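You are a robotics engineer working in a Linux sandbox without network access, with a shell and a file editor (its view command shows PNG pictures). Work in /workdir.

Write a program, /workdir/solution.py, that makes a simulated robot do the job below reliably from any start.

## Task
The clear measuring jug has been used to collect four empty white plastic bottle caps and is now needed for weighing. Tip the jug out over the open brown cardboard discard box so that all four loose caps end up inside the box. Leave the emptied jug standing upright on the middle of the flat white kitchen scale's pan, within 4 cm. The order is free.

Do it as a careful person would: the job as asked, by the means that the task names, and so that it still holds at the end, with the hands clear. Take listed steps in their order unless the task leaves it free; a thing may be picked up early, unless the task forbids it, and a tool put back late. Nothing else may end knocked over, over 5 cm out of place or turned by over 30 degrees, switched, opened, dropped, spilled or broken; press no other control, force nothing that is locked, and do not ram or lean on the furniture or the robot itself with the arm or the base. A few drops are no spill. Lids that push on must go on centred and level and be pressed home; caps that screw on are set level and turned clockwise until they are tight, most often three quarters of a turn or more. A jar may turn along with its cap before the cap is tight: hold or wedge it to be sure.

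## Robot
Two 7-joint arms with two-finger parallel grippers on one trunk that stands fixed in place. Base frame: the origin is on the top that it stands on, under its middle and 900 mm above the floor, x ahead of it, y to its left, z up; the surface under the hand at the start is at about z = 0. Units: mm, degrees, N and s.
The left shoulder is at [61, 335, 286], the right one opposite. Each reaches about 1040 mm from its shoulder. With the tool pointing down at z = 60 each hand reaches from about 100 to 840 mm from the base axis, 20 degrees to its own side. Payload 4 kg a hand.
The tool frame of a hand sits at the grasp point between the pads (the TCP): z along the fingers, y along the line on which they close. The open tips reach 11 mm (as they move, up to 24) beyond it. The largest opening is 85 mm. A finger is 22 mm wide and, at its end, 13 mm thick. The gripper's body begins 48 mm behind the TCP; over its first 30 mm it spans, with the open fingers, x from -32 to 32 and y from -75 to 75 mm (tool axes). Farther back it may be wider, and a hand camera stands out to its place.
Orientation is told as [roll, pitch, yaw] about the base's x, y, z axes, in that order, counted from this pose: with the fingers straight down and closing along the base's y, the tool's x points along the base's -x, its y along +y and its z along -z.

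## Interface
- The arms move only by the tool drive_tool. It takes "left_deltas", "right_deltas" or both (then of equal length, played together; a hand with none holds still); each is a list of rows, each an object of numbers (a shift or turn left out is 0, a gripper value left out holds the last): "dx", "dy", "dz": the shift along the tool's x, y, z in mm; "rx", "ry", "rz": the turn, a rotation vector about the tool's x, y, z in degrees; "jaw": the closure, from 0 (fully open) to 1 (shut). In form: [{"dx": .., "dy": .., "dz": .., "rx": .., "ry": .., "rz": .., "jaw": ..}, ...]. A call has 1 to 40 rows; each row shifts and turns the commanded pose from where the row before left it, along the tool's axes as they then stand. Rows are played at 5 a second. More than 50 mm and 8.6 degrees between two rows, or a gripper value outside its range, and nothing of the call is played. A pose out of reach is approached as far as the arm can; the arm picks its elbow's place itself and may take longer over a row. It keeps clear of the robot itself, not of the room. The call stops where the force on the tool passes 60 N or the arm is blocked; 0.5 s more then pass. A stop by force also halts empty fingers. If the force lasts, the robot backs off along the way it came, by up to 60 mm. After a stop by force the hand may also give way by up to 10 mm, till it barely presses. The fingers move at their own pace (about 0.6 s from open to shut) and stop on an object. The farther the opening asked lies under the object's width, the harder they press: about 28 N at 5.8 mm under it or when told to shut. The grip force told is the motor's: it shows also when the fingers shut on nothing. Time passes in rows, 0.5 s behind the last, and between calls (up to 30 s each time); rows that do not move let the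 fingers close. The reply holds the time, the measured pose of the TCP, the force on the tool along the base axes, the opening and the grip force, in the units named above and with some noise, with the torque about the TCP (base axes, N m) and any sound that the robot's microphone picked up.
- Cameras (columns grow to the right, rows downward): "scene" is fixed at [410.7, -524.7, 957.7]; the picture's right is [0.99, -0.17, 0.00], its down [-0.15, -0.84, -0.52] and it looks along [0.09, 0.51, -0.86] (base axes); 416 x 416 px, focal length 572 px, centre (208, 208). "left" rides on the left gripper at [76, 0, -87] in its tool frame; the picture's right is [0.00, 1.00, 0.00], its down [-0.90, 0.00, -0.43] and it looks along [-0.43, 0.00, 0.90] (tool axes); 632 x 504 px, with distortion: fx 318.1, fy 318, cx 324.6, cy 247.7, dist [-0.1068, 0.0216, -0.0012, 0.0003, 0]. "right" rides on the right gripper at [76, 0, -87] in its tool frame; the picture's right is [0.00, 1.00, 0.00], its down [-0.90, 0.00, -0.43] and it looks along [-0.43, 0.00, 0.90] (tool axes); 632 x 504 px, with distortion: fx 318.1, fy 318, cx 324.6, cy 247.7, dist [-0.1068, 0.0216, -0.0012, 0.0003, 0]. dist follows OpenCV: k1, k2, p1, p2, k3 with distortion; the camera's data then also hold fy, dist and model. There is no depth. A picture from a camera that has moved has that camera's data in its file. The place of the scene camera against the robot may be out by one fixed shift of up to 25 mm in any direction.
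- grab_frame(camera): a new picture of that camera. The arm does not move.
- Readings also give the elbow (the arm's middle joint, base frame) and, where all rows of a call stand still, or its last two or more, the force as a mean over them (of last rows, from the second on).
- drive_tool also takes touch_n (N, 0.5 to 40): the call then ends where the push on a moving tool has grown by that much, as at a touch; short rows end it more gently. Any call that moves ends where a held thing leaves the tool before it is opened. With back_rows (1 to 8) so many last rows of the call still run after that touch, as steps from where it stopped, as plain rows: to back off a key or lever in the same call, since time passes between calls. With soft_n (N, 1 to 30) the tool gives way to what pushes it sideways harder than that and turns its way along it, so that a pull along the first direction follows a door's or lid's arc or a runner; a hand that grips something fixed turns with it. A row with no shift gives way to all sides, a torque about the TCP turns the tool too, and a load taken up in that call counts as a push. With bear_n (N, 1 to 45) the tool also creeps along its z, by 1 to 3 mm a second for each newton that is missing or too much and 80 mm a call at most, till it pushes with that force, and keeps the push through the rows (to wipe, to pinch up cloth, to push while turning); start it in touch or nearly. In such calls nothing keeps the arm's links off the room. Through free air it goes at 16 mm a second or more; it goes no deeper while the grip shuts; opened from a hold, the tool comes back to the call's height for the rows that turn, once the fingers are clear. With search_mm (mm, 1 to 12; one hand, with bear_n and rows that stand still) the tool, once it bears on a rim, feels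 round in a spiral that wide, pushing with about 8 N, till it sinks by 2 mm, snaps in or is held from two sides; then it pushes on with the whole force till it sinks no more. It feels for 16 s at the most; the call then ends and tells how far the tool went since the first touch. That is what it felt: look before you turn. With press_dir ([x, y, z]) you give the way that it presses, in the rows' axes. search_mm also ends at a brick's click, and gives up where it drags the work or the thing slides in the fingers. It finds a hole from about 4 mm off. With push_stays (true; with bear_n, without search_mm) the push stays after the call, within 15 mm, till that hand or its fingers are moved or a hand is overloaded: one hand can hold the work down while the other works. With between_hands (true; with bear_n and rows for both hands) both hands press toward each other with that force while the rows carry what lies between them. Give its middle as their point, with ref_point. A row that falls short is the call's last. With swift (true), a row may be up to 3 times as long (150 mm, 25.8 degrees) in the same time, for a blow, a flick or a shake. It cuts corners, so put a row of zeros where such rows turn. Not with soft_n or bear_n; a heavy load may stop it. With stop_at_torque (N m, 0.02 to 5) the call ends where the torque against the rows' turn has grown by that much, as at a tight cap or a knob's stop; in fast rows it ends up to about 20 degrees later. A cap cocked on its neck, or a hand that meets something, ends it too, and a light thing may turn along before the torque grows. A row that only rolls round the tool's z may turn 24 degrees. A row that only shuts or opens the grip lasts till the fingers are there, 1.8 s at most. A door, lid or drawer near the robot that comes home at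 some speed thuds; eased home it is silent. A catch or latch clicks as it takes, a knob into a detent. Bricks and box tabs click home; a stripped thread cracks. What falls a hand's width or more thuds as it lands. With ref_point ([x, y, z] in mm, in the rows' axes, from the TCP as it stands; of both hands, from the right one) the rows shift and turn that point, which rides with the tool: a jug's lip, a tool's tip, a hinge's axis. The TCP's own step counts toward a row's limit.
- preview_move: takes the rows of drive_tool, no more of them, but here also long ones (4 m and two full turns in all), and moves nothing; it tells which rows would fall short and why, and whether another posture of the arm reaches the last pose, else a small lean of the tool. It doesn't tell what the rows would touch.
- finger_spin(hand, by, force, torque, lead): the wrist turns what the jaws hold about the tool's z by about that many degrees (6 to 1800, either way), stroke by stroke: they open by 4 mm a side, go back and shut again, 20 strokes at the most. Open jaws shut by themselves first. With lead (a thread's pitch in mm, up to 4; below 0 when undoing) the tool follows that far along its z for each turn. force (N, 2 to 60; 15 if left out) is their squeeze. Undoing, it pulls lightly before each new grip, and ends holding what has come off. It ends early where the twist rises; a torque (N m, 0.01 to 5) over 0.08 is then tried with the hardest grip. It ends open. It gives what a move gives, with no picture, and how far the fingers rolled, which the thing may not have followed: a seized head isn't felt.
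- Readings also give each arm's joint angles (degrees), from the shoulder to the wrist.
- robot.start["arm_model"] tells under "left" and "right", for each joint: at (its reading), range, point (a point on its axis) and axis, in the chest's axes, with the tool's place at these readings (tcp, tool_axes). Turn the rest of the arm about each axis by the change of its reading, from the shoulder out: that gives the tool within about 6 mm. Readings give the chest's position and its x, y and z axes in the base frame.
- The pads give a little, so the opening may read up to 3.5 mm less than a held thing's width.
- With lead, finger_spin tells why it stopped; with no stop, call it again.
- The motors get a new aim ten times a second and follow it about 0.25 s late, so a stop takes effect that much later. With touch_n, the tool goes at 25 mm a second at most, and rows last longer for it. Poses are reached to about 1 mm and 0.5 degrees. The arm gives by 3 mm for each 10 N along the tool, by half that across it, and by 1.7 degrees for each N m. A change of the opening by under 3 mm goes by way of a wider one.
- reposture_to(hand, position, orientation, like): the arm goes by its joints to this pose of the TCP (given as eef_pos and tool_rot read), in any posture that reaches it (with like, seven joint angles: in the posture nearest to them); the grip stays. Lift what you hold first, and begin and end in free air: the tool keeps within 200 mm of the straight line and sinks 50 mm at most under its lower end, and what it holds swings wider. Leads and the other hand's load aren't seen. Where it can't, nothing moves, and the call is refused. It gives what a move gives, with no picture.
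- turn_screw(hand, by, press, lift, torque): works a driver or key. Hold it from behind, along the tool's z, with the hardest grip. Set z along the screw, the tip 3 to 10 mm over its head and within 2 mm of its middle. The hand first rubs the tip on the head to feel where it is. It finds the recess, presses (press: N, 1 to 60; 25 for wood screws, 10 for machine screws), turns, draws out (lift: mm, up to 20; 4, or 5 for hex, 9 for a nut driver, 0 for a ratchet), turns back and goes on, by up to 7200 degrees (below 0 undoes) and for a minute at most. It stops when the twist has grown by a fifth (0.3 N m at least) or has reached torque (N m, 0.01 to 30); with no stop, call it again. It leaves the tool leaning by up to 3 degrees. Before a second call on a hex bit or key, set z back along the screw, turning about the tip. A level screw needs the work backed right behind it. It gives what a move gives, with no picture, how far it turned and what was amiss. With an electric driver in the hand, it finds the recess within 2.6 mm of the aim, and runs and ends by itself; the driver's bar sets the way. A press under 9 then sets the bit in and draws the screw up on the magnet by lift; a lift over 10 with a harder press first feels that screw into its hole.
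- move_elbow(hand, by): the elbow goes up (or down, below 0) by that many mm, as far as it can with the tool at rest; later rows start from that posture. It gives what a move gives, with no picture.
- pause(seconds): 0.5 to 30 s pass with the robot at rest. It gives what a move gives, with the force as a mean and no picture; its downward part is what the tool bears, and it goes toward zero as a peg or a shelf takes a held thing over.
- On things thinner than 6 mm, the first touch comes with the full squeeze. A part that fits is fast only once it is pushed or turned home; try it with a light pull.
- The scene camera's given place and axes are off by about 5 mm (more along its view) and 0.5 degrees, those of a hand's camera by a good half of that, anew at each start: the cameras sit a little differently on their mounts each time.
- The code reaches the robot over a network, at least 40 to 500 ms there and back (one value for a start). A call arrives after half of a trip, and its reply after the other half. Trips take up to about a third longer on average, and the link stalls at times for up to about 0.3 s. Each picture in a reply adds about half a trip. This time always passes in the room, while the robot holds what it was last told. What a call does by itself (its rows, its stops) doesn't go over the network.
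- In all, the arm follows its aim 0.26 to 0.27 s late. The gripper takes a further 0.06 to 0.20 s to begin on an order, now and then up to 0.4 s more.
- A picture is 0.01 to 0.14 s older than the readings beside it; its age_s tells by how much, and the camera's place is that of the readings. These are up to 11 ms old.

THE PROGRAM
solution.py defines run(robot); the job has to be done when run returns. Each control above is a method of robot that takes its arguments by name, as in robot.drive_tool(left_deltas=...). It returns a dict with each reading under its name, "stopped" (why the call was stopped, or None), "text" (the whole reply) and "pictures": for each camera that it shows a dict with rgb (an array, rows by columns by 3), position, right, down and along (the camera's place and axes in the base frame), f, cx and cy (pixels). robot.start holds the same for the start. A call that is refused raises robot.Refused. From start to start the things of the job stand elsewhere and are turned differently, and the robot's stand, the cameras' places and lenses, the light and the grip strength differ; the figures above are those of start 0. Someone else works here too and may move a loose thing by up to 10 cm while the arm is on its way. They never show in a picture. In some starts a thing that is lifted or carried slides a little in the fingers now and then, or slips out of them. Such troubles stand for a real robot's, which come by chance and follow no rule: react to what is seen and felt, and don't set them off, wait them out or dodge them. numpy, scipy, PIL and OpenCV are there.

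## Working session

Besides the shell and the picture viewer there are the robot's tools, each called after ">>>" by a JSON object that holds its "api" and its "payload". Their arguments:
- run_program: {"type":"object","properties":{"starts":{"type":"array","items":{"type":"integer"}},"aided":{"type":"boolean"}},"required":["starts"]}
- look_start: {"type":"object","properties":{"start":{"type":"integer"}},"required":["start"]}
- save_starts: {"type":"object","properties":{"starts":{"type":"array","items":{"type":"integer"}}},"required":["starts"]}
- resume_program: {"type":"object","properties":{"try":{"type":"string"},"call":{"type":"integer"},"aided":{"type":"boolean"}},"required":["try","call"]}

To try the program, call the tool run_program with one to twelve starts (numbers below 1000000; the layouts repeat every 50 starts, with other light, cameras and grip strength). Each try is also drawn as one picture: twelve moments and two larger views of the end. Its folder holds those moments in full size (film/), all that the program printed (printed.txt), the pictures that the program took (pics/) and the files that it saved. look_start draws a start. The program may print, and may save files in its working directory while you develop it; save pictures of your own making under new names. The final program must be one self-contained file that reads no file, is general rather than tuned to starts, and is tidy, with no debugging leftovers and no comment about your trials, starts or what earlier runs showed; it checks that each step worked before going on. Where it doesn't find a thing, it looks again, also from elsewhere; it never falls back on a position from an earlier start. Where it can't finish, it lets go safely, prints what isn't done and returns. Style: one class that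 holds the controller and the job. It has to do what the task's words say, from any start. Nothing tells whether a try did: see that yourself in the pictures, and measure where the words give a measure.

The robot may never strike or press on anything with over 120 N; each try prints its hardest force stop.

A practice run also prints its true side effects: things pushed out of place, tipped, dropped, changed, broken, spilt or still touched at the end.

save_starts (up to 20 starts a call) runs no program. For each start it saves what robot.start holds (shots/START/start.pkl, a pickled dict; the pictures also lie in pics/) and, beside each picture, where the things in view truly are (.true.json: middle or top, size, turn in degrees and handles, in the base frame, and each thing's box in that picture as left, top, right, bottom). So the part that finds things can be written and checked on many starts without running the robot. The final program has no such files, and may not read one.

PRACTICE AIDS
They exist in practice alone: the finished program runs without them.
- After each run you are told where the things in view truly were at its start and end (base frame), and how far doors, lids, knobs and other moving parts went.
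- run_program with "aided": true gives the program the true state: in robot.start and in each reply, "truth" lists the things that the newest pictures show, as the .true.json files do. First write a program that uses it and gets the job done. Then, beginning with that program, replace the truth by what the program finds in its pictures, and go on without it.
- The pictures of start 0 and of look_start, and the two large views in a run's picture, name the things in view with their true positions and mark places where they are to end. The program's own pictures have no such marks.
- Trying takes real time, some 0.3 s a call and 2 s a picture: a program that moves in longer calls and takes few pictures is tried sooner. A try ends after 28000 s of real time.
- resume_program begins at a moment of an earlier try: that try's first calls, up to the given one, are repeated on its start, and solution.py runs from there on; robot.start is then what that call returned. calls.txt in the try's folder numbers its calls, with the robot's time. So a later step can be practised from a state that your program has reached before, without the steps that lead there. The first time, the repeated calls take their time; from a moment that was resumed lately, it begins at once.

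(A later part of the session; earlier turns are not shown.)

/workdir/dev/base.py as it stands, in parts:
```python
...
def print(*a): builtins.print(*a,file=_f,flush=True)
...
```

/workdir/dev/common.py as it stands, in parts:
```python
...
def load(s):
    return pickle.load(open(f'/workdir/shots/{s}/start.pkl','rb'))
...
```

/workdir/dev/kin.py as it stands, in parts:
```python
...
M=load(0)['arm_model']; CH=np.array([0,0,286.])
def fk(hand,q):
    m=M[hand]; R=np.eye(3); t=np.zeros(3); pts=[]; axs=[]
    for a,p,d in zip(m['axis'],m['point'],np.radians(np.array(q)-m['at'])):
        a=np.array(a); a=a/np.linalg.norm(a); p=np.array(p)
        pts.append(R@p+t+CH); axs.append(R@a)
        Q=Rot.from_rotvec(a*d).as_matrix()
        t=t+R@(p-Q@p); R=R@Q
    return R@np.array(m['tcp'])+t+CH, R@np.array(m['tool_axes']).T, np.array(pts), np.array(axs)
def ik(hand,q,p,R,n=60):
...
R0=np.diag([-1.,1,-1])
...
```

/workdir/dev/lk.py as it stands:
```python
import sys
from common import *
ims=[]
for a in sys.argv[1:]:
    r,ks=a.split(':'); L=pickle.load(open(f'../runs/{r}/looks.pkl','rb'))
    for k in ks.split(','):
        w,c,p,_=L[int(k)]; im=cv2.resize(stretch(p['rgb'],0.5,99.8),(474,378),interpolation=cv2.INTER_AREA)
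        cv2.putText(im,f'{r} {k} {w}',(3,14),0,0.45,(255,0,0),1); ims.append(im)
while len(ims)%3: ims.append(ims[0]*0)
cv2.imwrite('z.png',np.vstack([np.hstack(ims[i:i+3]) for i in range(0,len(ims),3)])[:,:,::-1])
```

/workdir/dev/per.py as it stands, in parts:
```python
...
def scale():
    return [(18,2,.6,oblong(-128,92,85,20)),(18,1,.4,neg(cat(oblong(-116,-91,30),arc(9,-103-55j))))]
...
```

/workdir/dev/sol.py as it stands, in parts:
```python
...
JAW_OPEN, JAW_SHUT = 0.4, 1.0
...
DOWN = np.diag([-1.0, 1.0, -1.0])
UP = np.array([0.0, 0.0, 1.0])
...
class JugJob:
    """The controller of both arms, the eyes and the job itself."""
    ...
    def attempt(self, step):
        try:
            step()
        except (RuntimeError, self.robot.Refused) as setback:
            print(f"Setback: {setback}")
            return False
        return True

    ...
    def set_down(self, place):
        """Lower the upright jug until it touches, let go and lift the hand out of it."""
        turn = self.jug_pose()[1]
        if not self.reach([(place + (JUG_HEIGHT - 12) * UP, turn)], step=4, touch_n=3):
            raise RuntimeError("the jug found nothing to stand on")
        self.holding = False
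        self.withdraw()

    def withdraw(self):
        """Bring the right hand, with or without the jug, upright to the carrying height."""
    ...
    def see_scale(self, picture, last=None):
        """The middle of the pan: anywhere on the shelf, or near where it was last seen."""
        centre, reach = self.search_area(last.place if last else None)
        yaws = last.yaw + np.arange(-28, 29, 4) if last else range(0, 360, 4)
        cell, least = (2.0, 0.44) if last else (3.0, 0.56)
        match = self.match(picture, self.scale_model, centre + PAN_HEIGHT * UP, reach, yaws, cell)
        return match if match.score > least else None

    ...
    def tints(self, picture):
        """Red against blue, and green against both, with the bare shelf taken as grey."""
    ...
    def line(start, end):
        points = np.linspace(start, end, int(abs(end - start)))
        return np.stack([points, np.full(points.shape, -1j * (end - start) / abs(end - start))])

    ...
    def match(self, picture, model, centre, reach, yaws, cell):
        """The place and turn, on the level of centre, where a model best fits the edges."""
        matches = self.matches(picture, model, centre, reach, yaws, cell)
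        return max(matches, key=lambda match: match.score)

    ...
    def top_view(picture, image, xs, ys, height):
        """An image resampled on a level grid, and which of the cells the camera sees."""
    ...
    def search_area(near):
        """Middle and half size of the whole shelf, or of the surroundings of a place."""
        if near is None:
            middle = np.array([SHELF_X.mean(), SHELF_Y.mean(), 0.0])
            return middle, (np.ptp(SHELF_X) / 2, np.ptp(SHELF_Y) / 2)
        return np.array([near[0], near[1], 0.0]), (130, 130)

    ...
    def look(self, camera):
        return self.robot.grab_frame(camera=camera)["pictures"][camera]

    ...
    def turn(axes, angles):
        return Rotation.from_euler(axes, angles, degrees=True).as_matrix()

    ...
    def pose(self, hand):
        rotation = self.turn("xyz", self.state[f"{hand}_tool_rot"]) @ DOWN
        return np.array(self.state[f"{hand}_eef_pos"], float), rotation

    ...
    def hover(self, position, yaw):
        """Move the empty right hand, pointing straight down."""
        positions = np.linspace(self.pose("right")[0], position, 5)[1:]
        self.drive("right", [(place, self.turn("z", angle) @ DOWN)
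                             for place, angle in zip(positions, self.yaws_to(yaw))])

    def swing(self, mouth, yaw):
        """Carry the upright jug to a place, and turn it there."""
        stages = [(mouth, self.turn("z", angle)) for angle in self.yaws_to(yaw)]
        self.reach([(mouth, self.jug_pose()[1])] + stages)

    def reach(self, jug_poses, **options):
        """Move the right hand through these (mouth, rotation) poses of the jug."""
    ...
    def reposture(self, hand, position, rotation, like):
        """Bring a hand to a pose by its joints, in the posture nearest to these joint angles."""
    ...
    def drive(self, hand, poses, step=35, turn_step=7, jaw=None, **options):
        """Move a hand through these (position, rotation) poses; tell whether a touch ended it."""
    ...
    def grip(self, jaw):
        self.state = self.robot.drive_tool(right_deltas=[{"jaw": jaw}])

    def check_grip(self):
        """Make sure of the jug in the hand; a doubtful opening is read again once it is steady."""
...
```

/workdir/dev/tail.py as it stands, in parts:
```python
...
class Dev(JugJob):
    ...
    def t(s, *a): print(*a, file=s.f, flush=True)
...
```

>>> {"api": "resume_program", "payload": {"try": "031_start90009", "call": 44, "aided": true}}

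```text
start 90009: the program crashed; ended at 95 s after 11 calls; force stops 0; side effects: jug tipped; jug is still touched; jug was dropped, not set down; picture: runs/032_start90009/film.png
truly, at the start (base frame, mm): measuring jug middle [413.0, -65.0, 73.0], turned 3.0 degrees; delivery carton middle [536.0, 209.0, 75.0], turned 171.0 degrees; kitchen scale pan top [498.0, -255.0, 18.0], turned -90.0 degrees; bottle cap middle [380.0, -87.0, 12.0], turned 94.0 degrees; bottle cap middle [378.0, -47.0, 12.0], turned 91.0 degrees; bottle cap middle [419.0, -85.0, 12.0], turned 91.0 degrees; bottle cap middle [417.0, -46.0, 12.0], turned 94.0 degrees; bottle cap middle [494.0, -403.0, 190.0], turned -93.0 degrees; bottle cap middle [565.0, -397.0, 190.0], turned -90.0 degrees; bottle cap middle [495.0, 425.0, 196.0], turned -80.0 degrees
truly, at the end (base frame, mm): measuring jug middle [446.0, -11.0, 49.0], turned 164.0 degrees; delivery carton middle [536.0, 209.0, 75.0], turned 171.0 degrees; kitchen scale pan top [498.0, -255.0, 18.0], turned -90.0 degrees; bottle cap middle [437.0, 179.0, 14.0], turned -153.0 degrees; bottle cap middle [492.0, 152.0, 14.0], turned 111.0 degrees; bottle cap middle [583.0, 140.0, 14.0], turned 94.0 degrees; bottle cap middle [550.0, 154.0, 23.0], turned 150.0 degrees; kitchen scale middle [480.0, -255.0, 9.0], turned -90.0 degrees; price ticket middle [320.0, 27.0, -25.0], turned -90.0 degrees; clear ticket flap middle [283.0, 45.0, -3.0], turned to -0.0 degrees (shut 0.0, open 105.0); price ticket middle [320.0, -238.0, -25.0], turned -90.0 degrees; kitchen scale tare button middle [394.0, -310.0, 19.0], slid to -0.0 (shut 0.0, open 2.0); green tea bottle middle [494.0, -403.0, 97.0], turned -93.0 degrees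; green power key middle [395.0, 596.0, 320.0], slid to -0.0 (shut 0.0, open 4.0); green tea bottle middle [565.0, -397.0, 97.0], turned -90.0 degrees; bottle cap middle [565.0, -397.0, 190.0], turned -90.0 degrees
truly, parts that move: green power key slides from 0 (shut) to 4 (open) mm: -0 at the start, -0 to -0 on the way, -0 at the end; kitchen scale tare button slides from 0 (shut) to 2 (open) mm: -0 at the start, -0 to -0 on the way, -0 at the end; clear ticket flap turns from 0 (shut) to 105 (open) degrees: -0 at the start, -0 to -0 on the way, -0 at the end
Traceback (most recent call last):
  File "solution.py", line 698, in run
    try: j.go()
         ~~~~^^
  File "solution.py", line 687, in go
    s.drive('right', [(p + 60 * UP, tool)], step=10); s.look('right')
    ~~~~~~~^^^^^^^^^^^^^^^^^^^^^^^^^^^^^^^^^^^^^^^^^
  File "solution.py", line 599, in drive
    return self.play(hand, rows, **options)
           ~~~~~~~~~^^^^^^^^^^^^^^^^^^^^^^^
  File "solution.py", line 650, in play
    try: return super().play(hand, poses, **k)
                ~~~~~~~~~~~~^^^^^^^^^^^^^^^^^^
  File "solution.py", line 610, in play
    raise RuntimeError(f"the {hand} arm was stopped: {self.state['stopped']}")
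RuntimeError: the right arm was stopped: stopped in row 4 (right hand): the held thing left the tool; the commanded pose is now the measured one
```

```bash
cd /workdir/dev; cut -c1-330 ../runs/032_start90009/trace.txt; python - <<'E'
import pickle
for w,c,p,T in pickle.load(open('../runs/032_start90009/looks.pkl','rb')):
    print([(t['centre'],t['handles'],t['tilt']) for t in T if t['name']=='measuring jug'])
E
python lk.py 032_start90009:0,1,2,3,4
```

```text
go<run r t 86.1 [448, -73, 299] Fz -0.2 w 51.0 0.1 q [43, 22, 14, 81, -5, 78, 57] el 677
 look 0 right
go<run r t 87.9 [446, -73, 126] Fz -0.8 w 84.9 0.0 q [42, 33, 12, 99, -8, 50, 60] el 641
 look 1 right
go<run r t 90.2 [448, -73, 102] Fz 0.2 w 84.9 0.1 q [42, 35, 13, 100, -10, 46, 61] el 629 stopped in row 8 (right hand): the force on the tool changed by as much as was asked; the commanded pose now lies on the row's line, as far along as the tool got
 look 2 right
grip r t 92.2 [449, -73, 114] Fz 19.2 w 56.3 23.5 q [42, 34, 13, 100, -10, 47, 61] el 633
 look 3 right
go<run r t 93.6 [448, -72, 117] Fz 20.6 w 50.0 24.1 q [42, 34, 13, 99, -10, 48, 61] el 636
 look 4 right
go<run r t 94.9 [446, -73, 127] Fz 11.1 w 12.4 6.1 q [42, 33, 13, 98, -9, 50, 60] el 641 stopped in row 4 (right hand): the held thing left the tool; the commanded pose is now the measured one
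[([453.0, -17.0, 48.0], [[384.0, 6.0, 13.0]], 86)]
[([453.0, -17.0, 48.0], [[384.0, 6.0, 13.0]], 86)]
[([450.0, -17.0, 48.0], [[383.0, 8.0, 13.0]], 86)]
[([447.0, -13.0, 49.0], [[378.0, 14.0, 19.0]], 86)]
[([446.0, -13.0, 49.0], [[377.0, 14.0, 16.0]], 86)]
```

View /workdir/dev/z.png

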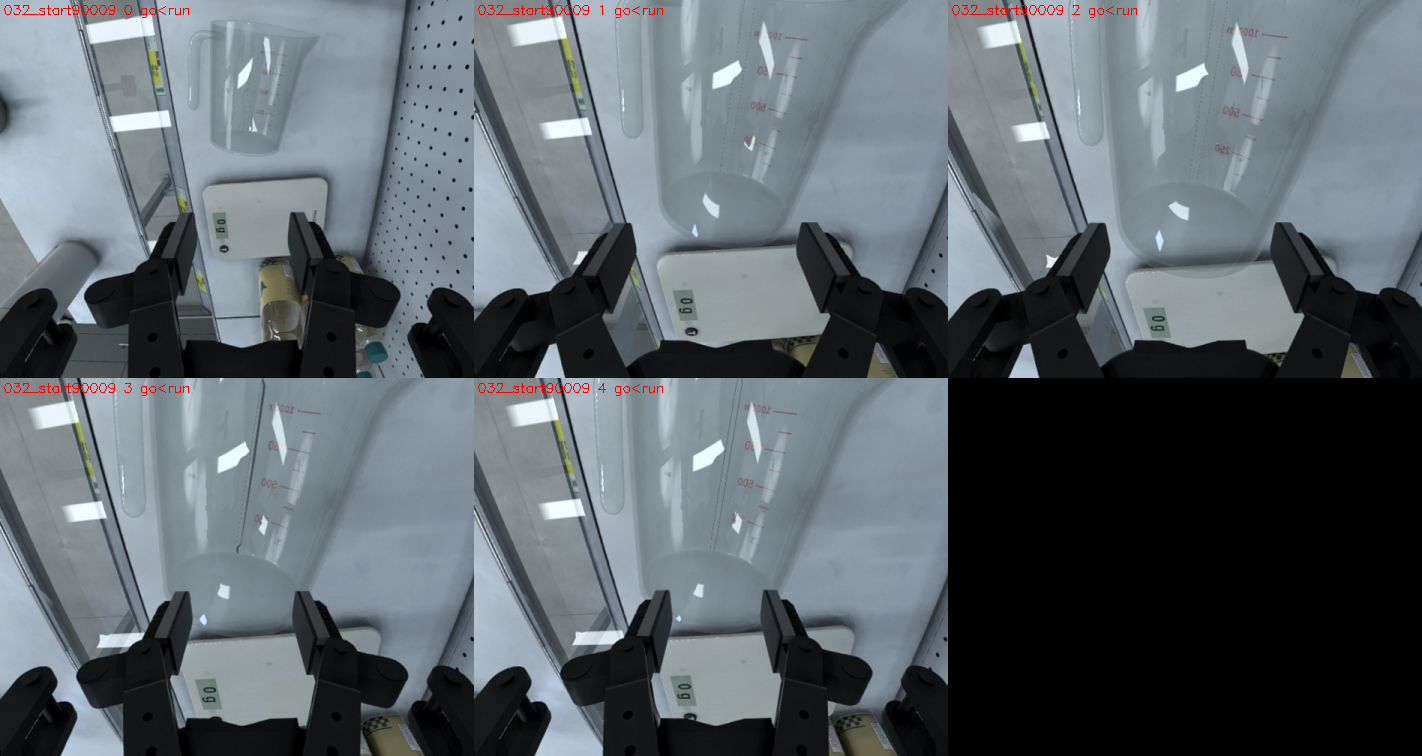

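```bash
cd /workdir/dev; cat > xr.py <<'E'

G = 22
class X(Dev):
    def true(s):
        s.look('right')
        t = [t for t in s.log[-1][3] if t['name'] == 'measuring jug']
        if not t: return
        t = t[0]; c = np.array(t['centre']); d = np.array(t['handles'][0]) - c; d /= np.linalg.norm(d)
        s.t('   TRUE', t['centre'], t['handles'], t['tilt'])
        hs = np.arange(20, 160, .5); z = np.cos(np.radians(t['tilt']))
        h = hs[np.argmin(np.abs(np.cos(np.radians(hs)) * d[0] + np.sin(np.radians(hs)) * d[1] + z * d[2]))]
        return (c - 14.5 * d) * [1, 1, 0], h
    def go(s):
        mid, h = s.true(); s.t(mid, h)
        R = s.turn('z', h)
        foot = mid - R @ [72.5, 0, 0]
        g = foot + R @ [G, 0, 0]
        s.hover(g + 300 * UP, h - 180); s.true()
        tool = s.turn('z', h - 180) @ DOWN
        s.drive('right', [(g + 125 * UP, tool)], jaw=0.0); s.true()
        s.drive('right', [(g + 70 * UP, tool)], step=4, touch_n=8); s.true()
        p = s.pose('right')[0]
        s.grip(1.0); s.true()
        s.drive('right', [(p + 15 * UP, tool)], step=5); s.true()
        s.drive('right', [(p + 60 * UP, tool)], step=10); s.true()
        for tilt in (30, 65):
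            t2 = s.turn('zyz', [-h, -tilt, h]) @ tool
            s.drive('right', [(p + 60 * UP, t2)], turn_step=5); s.true()
        s.drive('right', [(p - 40 * UP, t2)], step=4, touch_n=3); s.true()
        s.grip(0.0); s.true()
        p = s.pose('right')[0]
        s.drive('right', [(p - t2[:, 2] * 50, t2)], step=6); s.true()
        s.drive('right', [(p - t2[:, 2] * 50 + 220 * UP, t2)]); s.true()
def run(robot):
    j = X(robot)
    try: j.attempt(j.go)
    finally: pickle.dump(j.log, open('looks.pkl', 'wb'))
E
cat sol.py tail.py xr.py > ../solution.py
```

```text
(no output)
```

>>> {"api": "resume_program", "payload": {"try": "031_start90009", "call": 44, "aided": true}}

```text
start 90009: the program ran to its end; ended at 96 s after 12 calls; force stops 0; side effects: jug tipped; picture: runs/033_start90009/film.png
truly, at the start (base frame, mm): measuring jug middle [413.0, -65.0, 73.0], turned 3.0 degrees; delivery carton middle [536.0, 209.0, 75.0], turned 171.0 degrees; kitchen scale pan top [498.0, -255.0, 18.0], turned -90.0 degrees; bottle cap middle [380.0, -87.0, 12.0], turned 94.0 degrees; bottle cap middle [378.0, -47.0, 12.0], turned 91.0 degrees; bottle cap middle [419.0, -85.0, 12.0], turned 91.0 degrees; bottle cap middle [417.0, -46.0, 12.0], turned 94.0 degrees; bottle cap middle [494.0, -403.0, 190.0], turned -93.0 degrees; bottle cap middle [565.0, -397.0, 190.0], turned -90.0 degrees; bottle cap middle [495.0, 425.0, 196.0], turned -80.0 degrees
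truly, at the end (base frame, mm): measuring jug middle [428.0, -8.0, 48.0], turned 164.0 degrees; delivery carton middle [536.0, 209.0, 75.0], turned 171.0 degrees; kitchen scale pan top [498.0, -255.0, 18.0], turned -90.0 degrees; bottle cap middle [437.0, 179.0, 14.0], turned -153.0 degrees; bottle cap middle [492.0, 152.0, 14.0], turned 111.0 degrees; bottle cap middle [583.0, 140.0, 14.0], turned 94.0 degrees; bottle cap middle [550.0, 154.0, 23.0], turned 150.0 degrees; kitchen scale middle [480.0, -255.0, 9.0], turned -90.0 degrees; price ticket middle [320.0, 27.0, -25.0], turned -90.0 degrees; clear ticket flap middle [283.0, 45.0, -3.0], turned to -0.0 degrees (shut 0.0, open 105.0); price ticket middle [320.0, -238.0, -25.0], turned -90.0 degrees; kitchen scale tare button middle [394.0, -310.0, 19.0], slid to -0.0 (shut 0.0, open 2.0); green power key middle [395.0, 596.0, 320.0], slid to -0.0 (shut 0.0, open 4.0); green tea bottle middle [494.0, -403.0, 97.0], turned -93.0 degrees; bottle cap middle [494.0, -403.0, 190.0], turned -93.0 degrees; green tea bottle middle [565.0, -397.0, 97.0], turned -90.0 degrees
truly, parts that move: green power key slides from 0 (shut) to 4 (open) mm: -0 at the start, -0 to -0 on the way, -0 at the end; clear ticket flap turns from 0 (shut) to 105 (open) degrees: -0 at the start, -0 to -0 on the way, -0 at the end; kitchen scale tare button slides from 0 (shut) to 2 (open) mm: -0 at the start, -0 to -0 on the way, -0 at the end
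Setback: the right arm was stopped: stopped in row 5 (right hand): the held thing left the tool; the commanded pose is now the measured one
```

```bash
cd /workdir/dev; grep -v ' look' ../runs/033_start90009/trace.txt | cut -c1-200
```

```text
   TRUE [453.0, -17.0, 48.0] [[384.0, 6.0, 13.0]] 86
[465.4 -21.1   0. ] 73.5
go<attempt r t 86.7 [452, -70, 300] Fz -0.1 w 51.0 0.1 q [44, 23, 17, 79, -6, 79, 46] el 674
   TRUE [453.0, -17.0, 48.0] [[384.0, 6.0, 13.0]] 86
go<attempt r t 88.4 [451, -69, 126] Fz 0.9 w 84.8 0.1 q [43, 33, 15, 97, -10, 50, 49] el 635
   TRUE [453.0, -17.0, 48.0] [[384.0, 6.0, 13.0]] 86
go<attempt r t 91.3 [451, -70, 92] Fz 1.3 w 85.5 1.2 q [43, 36, 14, 100, -12, 46, 51] el 622 stopped in row 11 (right hand): the force on the tool changed by as much as was asked; the commanded pose n
   TRUE [451.0, -15.0, 49.0] [[381.0, 13.0, 19.0]] 86
grip r t 92.4 [452, -70, 95] Fz 5.2 w 83.0 25.6 q [43, 36, 14, 99, -12, 46, 51] el 623
   TRUE [452.0, -14.0, 50.0] [[382.0, 14.0, 20.0]] 86
go<attempt r t 94.2 [454, -69, 111] Fz 10.8 w 61.2 24.4 q [43, 35, 15, 99, -11, 48, 50] el 632
   TRUE [454.0, -12.0, 51.0] [[381.0, 15.0, 31.0]] 86
go<attempt r t 96.0 [448, -70, 136] Fz 0.3 w 0.2 20.4 q [44, 32, 15, 97, -10, 52, 49] el 640 stopped in row 5 (right hand): the held thing left the tool; the commanded pose is now the measured one
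```

```bash
cd /workdir/dev; cat > xr.py <<'E'

G = 25
class X(Dev):
    def true(s, near):
        s.look('right')
        t = [t for t in s.log[-1][3] if t['name'] == 'measuring jug']
        if not t: return
        t = t[0]; c = np.array(t['centre']); d = np.array(t['handles'][0]) - c; d /= np.linalg.norm(d)
        hs = near + np.arange(-80, 80, .5); z = np.cos(np.radians(t['tilt']))
        h = hs[np.argmin(np.abs(np.cos(np.radians(hs)) * d[0] + np.sin(np.radians(hs)) * d[1] + z * d[2]))]
        mid = (c - 14.5 * d) * [1, 1, 0]
        s.t('   TRUE', t['centre'], t['handles'], t['tilt'], mid, h)
        return mid, h
    def go(s):
        s.scale = s.see_scale(s.look('right')); pan = s.scale.place
        mid, h = s.true(90)
        R = s.turn('z', h)
        g = mid + R @ [G - 72.5, 0, 0]
        s.hover(g + 300 * UP, h - 180)
        tool = s.turn('z', h - 180) @ DOWN
        s.drive('right', [(g + 125 * UP, tool)], jaw=0.0)
        s.drive('right', [(g + 70 * UP, tool)], step=4, touch_n=6); s.true(h)
        p = s.pose('right')[0]
        goal = np.array([pan[0] + 50, pan[1] + 200, p[2]])
        s.drive('right', [(p - R @ [15, 0, 0], tool), (goal, DOWN)], step=10, turn_step=5, bear_n=8); s.true(150)
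        s.drive('right', [(goal + 200 * UP, DOWN)])
        mid, h = s.true(180)
        R = s.turn('z', h)
        mouth = mid + R @ [72.5, 0, 60]
        b = h - 180
        def lying(t): return s.turn('zyz', [90, -t, b])
        s.swing(mouth + 300 * UP, b - 270)
        s.reach([(mouth + R @ [70, 0, 200], lying(45)), (mouth + R @ [70, 0, 100], lying(86)), (mouth + R @ [70, 0, 5], lying(86))], jaw=JAW_OPEN); s.true(h)
        s.reach([(mouth, lying(86))], step=10, touch_n=6); s.true(h)
        s.grip(1.0); s.holding = True; s.check_grip()
        s.reach([(mouth + 30 * UP, lying(80)), (mid + 150 * UP + R @ [40, 0, 0], lying(45)), (mid + 185 * UP, lying(0))], step=15); s.true(h)
        s.set_down(mid); s.true(h)
def run(robot):
    j = X(robot)
    try: j.attempt(j.go)
    finally: pickle.dump(j.log, open('looks.pkl', 'wb'))
E
cat sol.py tail.py xr.py > ../solution.py; python -c "
from kin import *
print(M['right']['range'])"
```

```text
[[-175.0, 175.0], [-126.0, 126.0], [-175.0, 175.0], [2.0, 145.0], [-175.0, 175.0], [-117.0, 117.0], [-175.0, 175.0]]
```

>>> {"api": "resume_program", "payload": {"try": "031_start90009", "call": 44, "aided": true}}

```text
start 90009: the program ran to its end; ended at 113 s after 13 calls; force stops 0; side effects: jug tipped; jug was dropped, not set down; picture: runs/034_start90009/film.png
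truly, at the start (base frame, mm): measuring jug middle [413.0, -65.0, 73.0], turned 3.0 degrees; delivery carton middle [536.0, 209.0, 75.0], turned 171.0 degrees; kitchen scale pan top [498.0, -255.0, 18.0], turned -90.0 degrees; bottle cap middle [380.0, -87.0, 12.0], turned 94.0 degrees; bottle cap middle [378.0, -47.0, 12.0], turned 91.0 degrees; bottle cap middle [419.0, -85.0, 12.0], turned 91.0 degrees; bottle cap middle [417.0, -46.0, 12.0], turned 94.0 degrees; bottle cap middle [494.0, -403.0, 190.0], turned -93.0 degrees; bottle cap middle [565.0, -397.0, 190.0], turned -90.0 degrees; bottle cap middle [495.0, 425.0, 196.0], turned -80.0 degrees
truly, at the end (base frame, mm): measuring jug middle [490.0, -84.0, 48.0], turned -93.0 degrees; delivery carton middle [536.0, 209.0, 75.0], turned 171.0 degrees; kitchen scale pan top [498.0, -255.0, 18.0], turned -90.0 degrees; bottle cap middle [437.0, 179.0, 14.0], turned -153.0 degrees; bottle cap middle [492.0, 152.0, 14.0], turned 111.0 degrees; bottle cap middle [583.0, 140.0, 14.0], turned 94.0 degrees; bottle cap middle [550.0, 154.0, 23.0], turned 150.0 degrees; clear ticket flap middle [283.0, 45.0, -3.0], turned to -0.0 degrees (shut 0.0, open 105.0); price ticket middle [320.0, 27.0, -25.0], turned -90.0 degrees; kitchen scale middle [480.0, -255.0, 9.0], turned -90.0 degrees; green power key middle [395.0, 596.0, 320.0], slid to -0.0 (shut 0.0, open 4.0); price ticket middle [320.0, -238.0, -25.0], turned -90.0 degrees; kitchen scale tare button middle [394.0, -310.0, 19.0], slid to -0.0 (shut 0.0, open 2.0); bottle cap middle [494.0, -403.0, 190.0], turned -93.0 degrees; bottle cap middle [565.0, -397.0, 190.0], turned -90.0 degrees; green tea bottle middle [494.0, -403.0, 97.0], turned -93.0 degrees
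truly, parts that move: green power key slides from 0 (shut) to 4 (open) mm: -0 at the start, -0 to -0 on the way, -0 at the end; clear ticket flap turns from 0 (shut) to 105 (open) degrees: -0 at the start, -0 to -0 on the way, -0 at the end; kitchen scale tare button slides from 0 (shut) to 2 (open) mm: -0 at the start, -0 to -0 on the way, -0 at the end
Setback: the right hand fell short of its aim
```

```bash
cd /workdir/dev; grep -v ' look' ../runs/034_start90009/trace.txt | cut -c1-250
```

```text
    scale_model 0.79 [ 493. -259.   18.] 0.0
   TRUE [453.0, -17.0, 48.0] [[384.0, 6.0, 13.0]] 86 [465.4 -21.1   0. ] 73.5
go<attempt r t 88.1 [453, -67, 300] Fz -0.2 w 51.0 0.1 q [44, 23, 16, 79, -6, 79, 46] el 674
go<attempt r t 89.9 [451, -68, 125] Fz 0.7 w 84.8 0.1 q [43, 34, 14, 97, -10, 51, 49] el 634
go<attempt r t 92.6 [452, -66, 93] Fz 1.3 w 85.2 1.2 q [44, 37, 15, 99, -12, 46, 50] el 621 stopped in row 11 (right hand): the force on the tool changed by as much as was asked; the commanded pose now lies on the row's line, as far along as the tool
   TRUE [452.0, -13.0, 50.0] [[381.0, 17.0, 27.0]] 86 [464.8 -18.4   0. ] 68.5
go<attempt r t 98.0 [543, -58, 92] Fz 7.9 w 85.5 1.5 q [20, 46, -17, 80, 15, 56, 140] el 577
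   TRUE [491.0, -73.0, 51.0] [[480.0, -150.0, 29.0]] 86 [493.  -59.2   0. ] 173.0
go<attempt r t 99.9 [543, -59, 288] Fz 0.3 w 85.0 0.0 q [19, 36, -21, 61, 12, 84, 143] el 627
   TRUE [490.0, -84.0, 48.0] [[479.0, -155.0, 13.0]] 86 [492.  -71.1   0. ] 173.0
go<attempt r t 110.0 [476, -71, 330] Fz -0.1 w 85.0 0.1 q [44, 28, 24, 67, -13, 91, -119] el 656
go<attempt r t 113.0 [400, -60, 254] Fz 0.0 w 50.9 0.0 q [129, 44, 84, 129, 23, 17, -176] el 583 right hand out of reach, approached as far as the arm can: row 10 (row 10: the arm would meet the robot's body; short by 7.0 mm and 4.0 degrees)
```

```bash
cd /workdir/dev; cat > t32.py <<'E'
from kin import *
np.set_printoptions(precision=0,suppress=True,linewidth=200)
def T(ax,a): return Rot.from_euler(ax,a,degrees=True).as_matrix()
GP=np.array([0,-56.5,-30.]); lean=T('x',4)@R0
for px,py in ((398,-155),(398,-255),(498,-155),(498,-255)):
  for h in (180,205):
    R=T('z',h); g=np.array([px+120,py+195,0.]); mouth=g+R@[120,0,60]
    q=np.array([38,22,0,55,0,102,140.])
    for s in np.linspace(0,1,12): q,e=ik('right',q,g+[0,0,92],T('z',(h-180)*s)@R0)
    q0=q.copy(); b=h-180
    for s in np.linspace(0,1,30): q,e=ik('right',q,mouth+[0,0,280],T('z',(b-270)*s+(1-s)*b)@R0)
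    q1=q.copy()
    for s in np.linspace(0,1,30):
        J=T('zyz',[90,-45*s,b]); q,e=ik('right',q,mouth+[0,0,280*(1-s)]+R@[40,0,0]+J@GP,J@lean)
    pts=fk('right',q)[2]
    print(px,py,h,q0,q1,q,round(e,3),'el',pts[3],'wr',pts[5])
E
python t32.py
```

```text
398 -155 180 [ 39.  49.  -0.  71.   0.  59. 141.] [  78.   33.   58.   67.  -28.   93. -116.] [ 104.   55.   58.  117.  -39.   10. -122.] 0.0 el [-17.  10. 522.] wr [216.  40. 312.]
398 -155 205 [ 36.  49.  -7.  71.   6.  60. 162.] [ 70.  26.  47.  74. -19.  88. -91.] [ 58.  37.   7. 134. -29. -31. -89.] 0.0 el [ 200. -119.  622.] wr [244. -88. 312.]
398 -255 180 [ 31.  43.   1.  86.  -0.  52. 150.] [  72.   20.   48.   82.  -15.   85. -114.] [  93.   46.   48.  134.  -20.  -10. -131.] 0.0 el [ 50. -26. 577.] wr [216. -60. 312.]
398 -255 205 [ 27.  43.  -6.  85.   5.  52. 170.] [ 56.  15.  32.  85.  -8.  82. -89.] [ 34.  36.  -5. 145. -15. -44. -87.] 0.057 el [ 270. -197.  626.] wr [ 251. -183.  312.]
498 -155 180 [ 34.  61.   1.  45.  -1.  74. 147.] [  59.   43.   54.   47.  -34.  102. -113.] [  88.   56.   53.  107.  -44.   10. -108.] 0.0 el [ 79.  21. 518.] wr [316.  40. 312.]
498 -155 205 [ 32.  61.  -4.  45.   4.  74. 170.] [ 57.  39.  52.  54. -30.  98. -82.] [ 28.  42. -18. 120. -42. -29. -56.] 0.0 el [ 309. -206.  602.] wr [344. -88. 312.]
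498 -255 180 [ 26.  53.   1.  63.  -1.  64. 155.] [ 61.  36.  61.  64. -31.  95. -99.] [ 67.  42.  29. 122. -52. -14. -86.] 0.0 el [179. -70. 595.] wr [316. -60. 312.]
498 -255 205 [ 22.  54.  -8.  62.   7.  64. 175.] [ 51.  30.  46.  68. -21.  91. -75.] [  1.  44. -35. 130. -33. -37. -49.] 0.0 el [ 349. -331.  592.] wr [ 344. -188.  312.]
```

```bash
cd /workdir/dev; sed -n 50,80p kin.py; cat > t33.py <<'E'
from kin import *
from scipy.optimize import least_squares
np.set_printoptions(precision=0,suppress=True,linewidth=200)
def T(ax,a): return Rot.from_euler(ax,a,degrees=True).as_matrix()
GP=np.array([0,-56.5,-30.]); lean=T('x',4)@R0
def ik3(q,p,R,q3):
    def f(x):
        p0,R1,_,_=fk('right',x)
        return np.r_[(p-p0)/5,np.degrees(Rot.from_matrix(R@R1.T).as_rotvec()),(x[2]-q3)/3]
    r=least_squares(f,q); return r.x,r.cost
for px,py in ((398,-155),(398,-255),(498,-155),(498,-255)):
  for h in (160,180,205,230):
    R=T('z',h); g=np.array([px+120,py+195,0.]); mouth=g+R@[120,0,60]; b=h-180
    q=np.array([50,27,10,71,-6,85,-130.+b]); out=[]
    for s in np.linspace(0,1,10):
        J=T('zyz',[90,-45*s,b]); q,e=ik3(q,mouth+[0,0,280*(1-s)]+R@[40*s,0,0]+J@GP,J@lean,10)
        out.append(q.copy())
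    pts=fk('right',q)[2]
    print(px,py,h,out[0],out[5],q,round(e,2),'el',pts[3],'wr',pts[5])
E
python t33.py
```

```text
    up=np.array([0,0,1.])-n*n[2]; up/=np.linalg.norm(up); side=np.cross(n,up)
    e=sh+a*n+r*(np.cos(np.radians(sw))*up+np.sin(np.radians(sw))*side)
    f=(w-e)/314.5
    return e,w,np.degrees(np.arccos(f@R[:,2])),np.degrees(np.arccos(f@(e-sh)/421))
398 -155 160 [  47.   37.   10.   54.   -9.   92. -149.] [  63.   36.   10.   85.   18.   56. -175.] [  76.   49.   10.   95.   48.   48. -216.] 0.0 el [143. -24. 563.] wr [234. 143. 312.]
398 -155 180 [  46.   35.   10.   57.   -8.   91. -128.] [  61.   29.   10.   97.   17.   42. -154.] [  74.   42.   10.  116.   81.   31. -232.] 0.0 el [142. -62. 600.] wr [216.  40. 312.]
398 -155 205 [  45.   34.   10.   60.   -6.   91. -101.] [  53.   23.   10.  107.    6.   30. -113.] [  60.   37.   10.  134.  154.   30. -272.] 0.0 el [ 191. -112.  621.] wr [244. -87. 312.]
398 -155 230 [ 43.  34.  10.  60.  -4.  91. -74.] [ 41.  23.  10. 108. -20.  31. -57.] [  35.   37.   10.  135. -146.   36.   75.] 0.0 el [ 270. -189.  622.] wr [ 324. -191.  312.]
398 -255 160 [  40.   27.   10.   70.   -8.   85. -140.] [  57.   27.   10.  101.   21.   46. -172.] [  72.   42.   10.  114.   63.   39. -230.] 0.0 el [154. -63. 597.] wr [234.  43. 312.]
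398 -255 180 [  39.   26.   10.   72.   -6.   85. -119.] [  53.   20.   10.  112.   20.   34. -149.] [  67.   37.   10.  132.  110.   31. -258.] 0.0 el [164. -96. 620.] wr [216. -60. 312.]
398 -255 205 [ 37.  25.  10.  74.  -4.  85. -92.] [ 41.  16.  10. 118.  -0.  25. -97.] [ 45.  36.  10. 147.  -5. -43. -99.] 0.0 el [ 240. -159.  625.] wr [ 244. -188.  312.]
398 -255 230 [ 35.  25.  10.  73.  -3.  85. -65.] [ 28.  18.  10. 116. -27.  31. -38.] [  16.   36.   10.  141. -130.   43.   80.] 0.0 el [ 301. -268.  625.] wr [ 324. -291.  312.]
498 -155 160 [  38.   55.   10.   18.  -12.  109. -146.] [  54.   43.   10.   70.   14.   60. -164.] [  66.   52.   10.   85.   48.   46. -205.] 0.0 el [204. -28. 541.] wr [334. 143. 313.]
498 -155 180 [  38.   51.   10.   26.  -10.  106. -124.] [  51.   36.   10.   84.   12.   46. -141.] [  62.   45.   10.  106.   81.   26. -220.] 0.0 el [204. -71. 585.] wr [316.  40. 312.]
498 -155 205 [ 37.  49.  10.  30.  -8. 105. -97.] [ 43.  32.  10.  92.  -2.  36. -99.] [ 47.  40.  10. 121. -13. -21. -93.] 0.0 el [ 247. -134.  608.] wr [344. -88. 312.]
498 -155 230 [ 35.  50.  10.  29.  -6. 105. -69.] [ 34.  33.  10.  91. -22.  40. -51.] [  28.   41.   10.  118. -123.   29.   56.] 0.0 el [ 306. -206.  604.] wr [ 424. -191.  312.]
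498 -255 160 [  32.   41.   10.   46.   -9.   96. -135.] [  47.   34.   10.   87.   16.   49. -159.] [  60.   46.   10.  103.   63.   36. -218.] 0.0 el [215. -71. 580.] wr [334.  43. 312.]
498 -255 180 [  32.   40.   10.   49.   -8.   95. -114.] [  43.   29.   10.   97.   12.   37. -133.] [  54.   40.   10.  121.  114.   25. -247.] 0.0 el [ 225. -115.  608.] wr [316. -60. 312.]
498 -255 205 [ 30.  39.  10.  51.  -6.  95. -87.] [ 33.  26.  10. 103.  -8.  31. -83.] [  34.   37.   10.  131.    8.  -30. -102.] 0.0 el [ 276. -192.  619.] wr [ 344. -188.  312.]
498 -255 230 [ 28.  39.  10.  49.  -4.  95. -60.] [ 23.  28.  10.  98. -27.  39. -36.] [  13.   40.   10.  123. -113.   36.   60.] 0.0 el [ 323. -274.  610.] wr [ 424. -291.  312.]
```

```bash
cd /workdir/dev
cp sol.py ../solution.py; md5sum sol.py sol_v4.py ../solution.py; ls ../runs | tail -4
```

```text
50cb405e0935e1b0e43a8325113b2292  sol.py
50cb405e0935e1b0e43a8325113b2292  sol_v4.py
50cb405e0935e1b0e43a8325113b2292  ../solution.py
031_start90011
032_start90009
033_start90009
034_start90009
```

```bash
cd /workdir/dev; python - <<'E'
s=open('xr.py').read()
i=s.index("        goal = np.array"); j=s.index("def run(robot)")
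s=s[:i]+'''        goal = np.array([pan[0] + 100, pan[1] + 200, p[2]])
        s.drive('right', [(p - R @ [15, 0, 0], tool), (goal, DOWN)], step=10, turn_step=5, bear_n=8); s.true(150)
        s.drive('right', [(goal + 230 * UP, DOWN)])
        mid, h = s.true(180)
        R = s.turn('z', h)
        rim = mid + R @ [72.5, 0, 118]
        def hand(t): return s.turn('zyz', [-90, -t, h - 180]) @ DOWN
        z = hand(50)[:, 2]
        s.reposture('right', rim - 40 * z + 160 * UP, hand(50), [62, 35, 10, 110, 60, 28, -30])
        s.drive('right', [(rim - 40 * z, hand(50))], jaw=0.0); s.true(h)
        p = rim + R @ [-25, 0, -5]
        s.drive('right', [(p, hand(50))], step=10, touch_n=6); s.true(h)
        s.grip(1.0); s.true(h)
        p = p + R @ [-40, 0, 60]
        s.drive('right', [(p, hand(50))], step=8); s.true(h)
        p = p + R @ [30, 0, 0]
        s.drive('right', [(p, hand(4))], step=15); s.true(h)
        s.drive('right', [(p - 80 * UP, hand(4))], step=4, touch_n=3); s.true(h)
        s.withdraw(); s.true(h)
'''+s[j:]
open('xr.py','w').write(s)
E
cat sol.py tail.py xr.py > ../solution.py
```

```text
(no output)
```

>>> {"api": "resume_program", "payload": {"try": "031_start90009", "call": 44, "aided": true}}

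```text
start 90009: the program ran to its end; ended at 127 s after 26 calls; force stops 0; side effects: jug was dropped, not set down; picture: runs/035_start90009/film.png
truly, at the start (base frame, mm): measuring jug middle [413.0, -65.0, 73.0], turned 3.0 degrees; delivery carton middle [536.0, 209.0, 75.0], turned 171.0 degrees; kitchen scale pan top [498.0, -255.0, 18.0], turned -90.0 degrees; bottle cap middle [380.0, -87.0, 12.0], turned 94.0 degrees; bottle cap middle [378.0, -47.0, 12.0], turned 91.0 degrees; bottle cap middle [419.0, -85.0, 12.0], turned 91.0 degrees; bottle cap middle [417.0, -46.0, 12.0], turned 94.0 degrees; bottle cap middle [494.0, -403.0, 190.0], turned -93.0 degrees; bottle cap middle [565.0, -397.0, 190.0], turned -90.0 degrees; bottle cap middle [495.0, 425.0, 196.0], turned -80.0 degrees
truly, at the end (base frame, mm): measuring jug middle [458.0, -74.0, 73.0], turned -127.0 degrees; delivery carton middle [536.0, 209.0, 75.0], turned 171.0 degrees; kitchen scale pan top [498.0, -255.0, 18.0], turned -90.0 degrees; bottle cap middle [437.0, 179.0, 14.0], turned -153.0 degrees; bottle cap middle [492.0, 152.0, 14.0], turned 111.0 degrees; bottle cap middle [583.0, 140.0, 14.0], turned 94.0 degrees; bottle cap middle [550.0, 154.0, 23.0], turned 150.0 degrees; green power key middle [395.0, 596.0, 320.0], slid to -0.0 (shut 0.0, open 4.0); kitchen scale middle [480.0, -255.0, 9.0], turned -90.0 degrees; bottle cap middle [565.0, -397.0, 190.0], turned -90.0 degrees; bottle cap middle [494.0, -403.0, 190.0], turned -93.0 degrees; bottle cap middle [638.0, -406.0, 190.0], turned -88.0 degrees; price ticket middle [320.0, 27.0, -25.0], turned -90.0 degrees; kitchen scale tare button middle [394.0, -310.0, 19.0], slid to -0.0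 (shut 0.0, open 2.0); clear ticket flap middle [283.0, 45.0, -3.0], turned to -0.0 degrees (shut 0.0, open 105.0); green tea bottle middle [565.0, -397.0, 97.0], turned -90.0 degrees
truly, parts that move: green power key slides from 0 (shut) to 4 (open) mm: -0 at the start, -0 to -0 on the way, -0 at the end; clear ticket flap turns from 0 (shut) to 105 (open) degrees: -0 at the start, -0 to -0 on the way, -0 at the end; kitchen scale tare button slides from 0 (shut) to 2 (open) mm: -0 at the start, -0 to -0 on the way, -0 at the end
```

```bash
cd /workdir/dev; grep -v ' look' ../runs/035_start90009/trace.txt | cut -c1-220; python lk.py 035_start90009:4,5,6,7,8,9,10,11
```

```text
    scale_model 0.79 [ 493. -259.   18.] 0.0
   TRUE [453.0, -17.0, 48.0] [[384.0, 6.0, 13.0]] 86 [465.4 -21.1   0. ] 73.5
go<attempt r t 88.0 [453, -66, 300] Fz -0.3 w 51.0 0.1 q [44, 23, 16, 79, -6, 79, 46] el 673
go<attempt r t 89.7 [451, -66, 126] Fz -0.7 w 84.9 0.0 q [43, 34, 14, 97, -10, 51, 49] el 637
go<attempt r t 92.4 [452, -66, 93] Fz 0.9 w 85.2 1.3 q [43, 37, 14, 99, -12, 46, 50] el 621 stopped in row 11 (right hand): the force on the tool changed by as much as was asked; the commanded pose now lies on the row's 
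   TRUE [450.0, -15.0, 49.0] [[381.0, 12.0, 19.0]] 86 [462.5 -19.9   0. ] 70.0
go<attempt r t 97.7 [593, -60, 92] Fz 8.5 w 85.5 1.5 q [19, 52, -16, 68, 14, 62, 144] el 548
   TRUE [542.0, -76.0, 49.0] [[535.0, -150.0, 19.0]] 86 [543.3 -62.6   0. ] 176.0
go<attempt r t 99.8 [590, -58, 318] Fz -0.1 w 85.0 0.0 q [20, 43, -19, 42, 13, 96, 147] el 594
   TRUE [541.0, -80.0, 48.0] [[534.0, -152.0, 13.0]] 86 [542.3 -67.    0. ] 176.5
rep:go<attempt r t 109.2 [439, -60, 304] Fz -0.8 w 85.0 0.0 q [59, 10, -5, 119, 67, 52, -22] el 702
go<attempt r t 110.8 [439, -58, 142] Fz -0.4 w 85.0 0.1 q [63, 32, -1, 130, 98, 46, -67] el 641
   TRUE [541.0, -80.0, 48.0] [[534.0, -152.0, 13.0]] 86 [542.3 -67.    0. ] 176.5
go<attempt r t 114.0 [496, -65, 114] Fz 0.1 w 85.0 0.1 q [55, 38, 1, 127, 109, 43, -72] el 614
   TRUE [541.0, -80.0, 48.0] [[534.0, -152.0, 13.0]] 86 [542.3 -67.    0. ] 176.5
grip r t 116.1 [499, -66, 121] Fz 8.8 w 26.8 20.0 q [56, 39, 1, 127, 110, 46, -73] el 614
   TRUE [539.0, -79.0, 51.0] [[529.0, -151.0, 14.0]] 83 [540.8 -66.2   0. ] 175.5
go<attempt r t 118.4 [534, -66, 164] Fz -2.3 w 4.6 24.4 q [52, 31, 4, 120, 96, 33, -49] el 646
   TRUE [532.0, -75.0, 85.0] [[502.0, -144.0, 55.0]] 52 [537.4 -62.6   0. ] 170.5
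go<attempt r t 120.9 [505, -65, 174] Fz -2.3 w 4.0 23.6 q [11, 38, -34, 86, 26, 61, 34] el 624
   TRUE [449.0, -72.0, 116.0] [[404.0, -139.0, 114.0]] 9 [457.1 -60.    0. ] 147.5
go<attempt r t 124.1 [505, -67, 134] Fz -0.7 w 4.0 24.2 q [12, 40, -33, 89, 28, 56, 33] el 610 stopped in row 12 (right hand): the force on the tool changed by as much as was asked; the commanded pose now lies on the row
   TRUE [449.0, -75.0, 77.0] [[403.0, -141.0, 76.0]] 8 [457.3 -63.1   0. ] 146.0
grip r t 125.4 [506, -67, 134] Fz -0.9 w 51.7 0.1 q [12, 40, -33, 89, 28, 56, 33] el 610
withdraw<go r t 127.2 [505, -66, 306] Fz 0.0 w 51.4 0.0 q [12, 31, -36, 71, 21, 81, 40] el 649
   TRUE [458.0, -74.0, 73.0] [[409.0, -138.0, 80.0]] 0 [466.8 -62.5   0. ] 137.5
```

```bash
cd /workdir/dev; cp sol.py ../solution.py; cat > t34.py <<'E'
from common import *
import sol, sys, time, glob
from sol import *
np.set_printoptions(precision=0,suppress=True,linewidth=200)
class Rb: start=None
J=JugJob(Rb); line,join=J.line,np.hstack
sides=join([line(-66-51j,66-60j), line(66+60j,-66+51j)])
model=[(55.,True,0.6,sides),(97.,True,0.2,line(-75+25j,-75-25j)),(116.,True,0.2,line(69-30j,69+30j))]
def tr(T):
    t=[t for t in T or [] if t['name']=='measuring jug']
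    if not t: return None
    t=t[0]; c=np.array(t['centre']); d=np.array(t['handles'][0])-c; d/=np.linalg.norm(d)
    return (c-14.5*d), (np.degrees(np.arctan2(d[1],d[0]))+90)%180, t['tilt']
if __name__=='__main__':
  for s in (0,1,2,8,9,10,11,3,7):
    L=pickle.load(open(f'../runs/031_start{90000+s}/looks.pkl','rb'))
    for w,c,p,T in L[-4:]:
        t0=time.time(); m=J.match(p,model,*J.search_area(None),range(0,360,5),3.0); t1=time.time()-t0
        st=max(J.match(p,J.jug_model,J.search_area(None)[0]+h*UP,J.search_area(None)[1],range(0,90,10),1.5).score for h in (0,18))
        print(s,'%.2f'%m.score,m.place,m.yaw,'true',tr(T),'standing %.2f'%st,'%.1fs'%t1)
E
python t34.py | sed 's/np.float64//g; s/array//g' | cut -c1-140
```

```text
0 0.63 [370. 224.   0.] 185.0 true (([ 586., -188.,   56.]), (87.8524145717015), 85) standing 0.54 1.2s
0 0.68 [367. 329.   0.] 5.0 true (([ 586., -188.,   56.]), (87.8524145717015), 85) standing 0.49 1.1s
0 0.54 [ 487. -382.    0.] 185.0 true (([ 586., -188.,   56.]), (87.8524145717015), 85) standing 0.53 1.3s
0 0.63 [352. 290.   0.] 270.0 true (([ 586., -188.,   56.]), (87.8524145717015), 85) standing 0.48 1.4s
1 0.60 [ 757. -214.    0.] 335.0 true (([334., -64.,  55.]), (37.665621198583295), 86) standing 0.53 1.2s
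1 0.66 [382. 302.   0.] 5.0 true (([334., -64.,  55.]), (37.665621198583295), 86) standing 0.53 1.2s
1 0.60 [ 577. -220.    0.] 85.0 true (([334., -64.,  55.]), (37.665621198583295), 86) standing 0.54 1.4s
1 0.66 [ 232. -331.    0.] 90.0 true (([334., -64.,  55.]), (37.665621198583295), 86) standing 0.53 1.3s
2 0.60 [415. 230.   0.] 85.0 true (([299.,  66.,  54.]), (119.7448812969422), 86) standing 0.54 1.1s
2 0.62 [451. 371.   0.] 275.0 true (([299.,  66.,  54.]), (119.7448812969422), 86) standing 0.53 1.2s
2 0.60 [ 577. -217.    0.] 85.0 true (([299.,  66.,  54.]), (119.7448812969422), 86) standing 0.54 1.0s
2 0.73 [469. 239.   0.] 95.0 true (([299.,  66.,  54.]), (119.7448812969422), 86) standing 0.52 0.9s
8 0.61 [343. 215.   0.] 85.0 true (([430., 108.,  54.]), (100.37584492005105), 86) standing 0.52 1.1s
8 0.71 [373. 284.   0.] 5.0 true (([430., 108.,  54.]), (100.37584492005105), 86) standing 0.54 1.0s
8 0.61 [ 577. -223.    0.] 85.0 true (([430., 108.,  54.]), (100.37584492005105), 86) standing 0.54 0.8s
8 0.66 [ 232. -337.    0.] 90.0 true (([430., 108.,  54.]), (100.37584492005105), 86) standing 0.48 1.1s
9 0.64 [448. -34.   0.] 90.0 true (([450., -35.,  54.]), (83.65980825409008), 86) standing 0.49 1.1s
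9 0.65 [280.  92.   0.] 90.0 true (([450., -35.,  54.]), (83.65980825409008), 86) standing 0.50 1.0s
9 0.62 [ 286. -412.    0.] 90.0 true (([450., -35.,  54.]), (83.65980825409008), 86) standing 0.47 1.2s
9 0.62 [448. -73.   0.] 90.0 true (([450., -35.,  54.]), (83.65980825409008), 86) standing 0.47 1.1s
10 0.65 [409. 296.   0.] 25.0 true (([426.,   6.,  54.]), (84.44702896696322), 86) standing 0.57 1.1s
10 0.69 [421. 233.   0.] 110.0 true (([426.,   6.,  54.]), (84.44702896696322), 86) standing 0.52 1.1s
10 0.58 [ 571. -220.    0.] 85.0 true (([426.,   6.,  54.]), (84.44702896696322), 86) standing 0.55 1.3s
10 0.65 [ 226. -331.    0.] 90.0 true (([426.,   6.,  54.]), (84.44702896696322), 86) standing 0.52 1.1s
11 0.65 [433. -28.   0.] 90.0 true (([431., -29.,  54.]), (100.23480276342322), 86) standing 0.50 1.0s
11 0.66 [349. 179.   0.] 10.0 true (([431., -29.,  54.]), (100.23480276342322), 86) standing 0.51 1.0s
11 0.60 [ 463. -376.    0.] 180.0 true (([431., -29.,  54.]), (100.23480276342322), 86) standing 0.60 1.2s
11 0.65 [337. 170.   0.] 10.0 true (([431., -29.,  54.]), (100.23480276342322), 86) standing 0.52 1.2s
3 0.70 [379. 299.   0.] 270.0 true (([412.,  76.,  72.]), (95.00064459755845), 0) standing 0.89 1.2s
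3 0.69 [382. 305.   0.] 85.0 true (([412.,  76.,  72.]), (95.00064459755845), 0) standing 0.95 1.1s
3 0.65 [ 532. -175.    0.] 85.0 true (([412.,  76.,  72.]), (95.00064459755845), 0) standing 0.96 1.1s
3 0.60 [385. 296.   0.] 270.0 true (([412.,  76.,  72.]), (95.00064459755845), 0) standing 0.93 1.0s
7 0.63 [391. 233.   0.] 60.0 true (([389.,  30.,  72.]), (103.69004961746552), 0) standing 1.01 1.1s
7 0.60 [400. 209.   0.] 145.0 true (([389.,  30.,  72.]), (103.69004961746552), 0) standing 1.00 1.3s
7 0.57 [ 577. -223.    0.] 85.0 true (([389.,  30.,  72.]), (103.69004961746552), 0) standing 1.00 1.1s
7 0.68 [ 232. -331.    0.] 90.0 true (([389.,  30.,  72.]), (103.69004961746552), 0) standing 1.03 0.9s
```

```bash
cd /workdir/dev; cat > t35.py <<'E'
from t34 import *
xs,ys=np.arange(200,720,2.),np.arange(-330,330,2.)
rows=[]
for s in (0,1,2,8,10,11):
    L=pickle.load(open(f'../runs/031_start{90000+s}/looks.pkl','rb'))
    w,c,p,T=L[-4]
    warm,green=J.tints(p)
    grey=np.log(np.float32(p['rgb']).mean(axis=2)+8)
    o=[]
    for im,lo,hi in ((grey,-.3,.15),(green,-.04,.04),(warm,-.08,.08)):
        v,seen=J.top_view(p,im,xs,ys,50.)
        v=cv2.GaussianBlur(v,(0,0),1.0)
        if im is grey: v=v-np.percentile(v[seen],70)
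        o.append(np.uint8(np.clip((v-lo)/(hi-lo),0,1)*255)[::-1,::-1])
    rows.append(np.vstack(o))
cv2.imwrite('z.png',np.hstack(rows))
E
python t35.py
```

```text
(no output)
```

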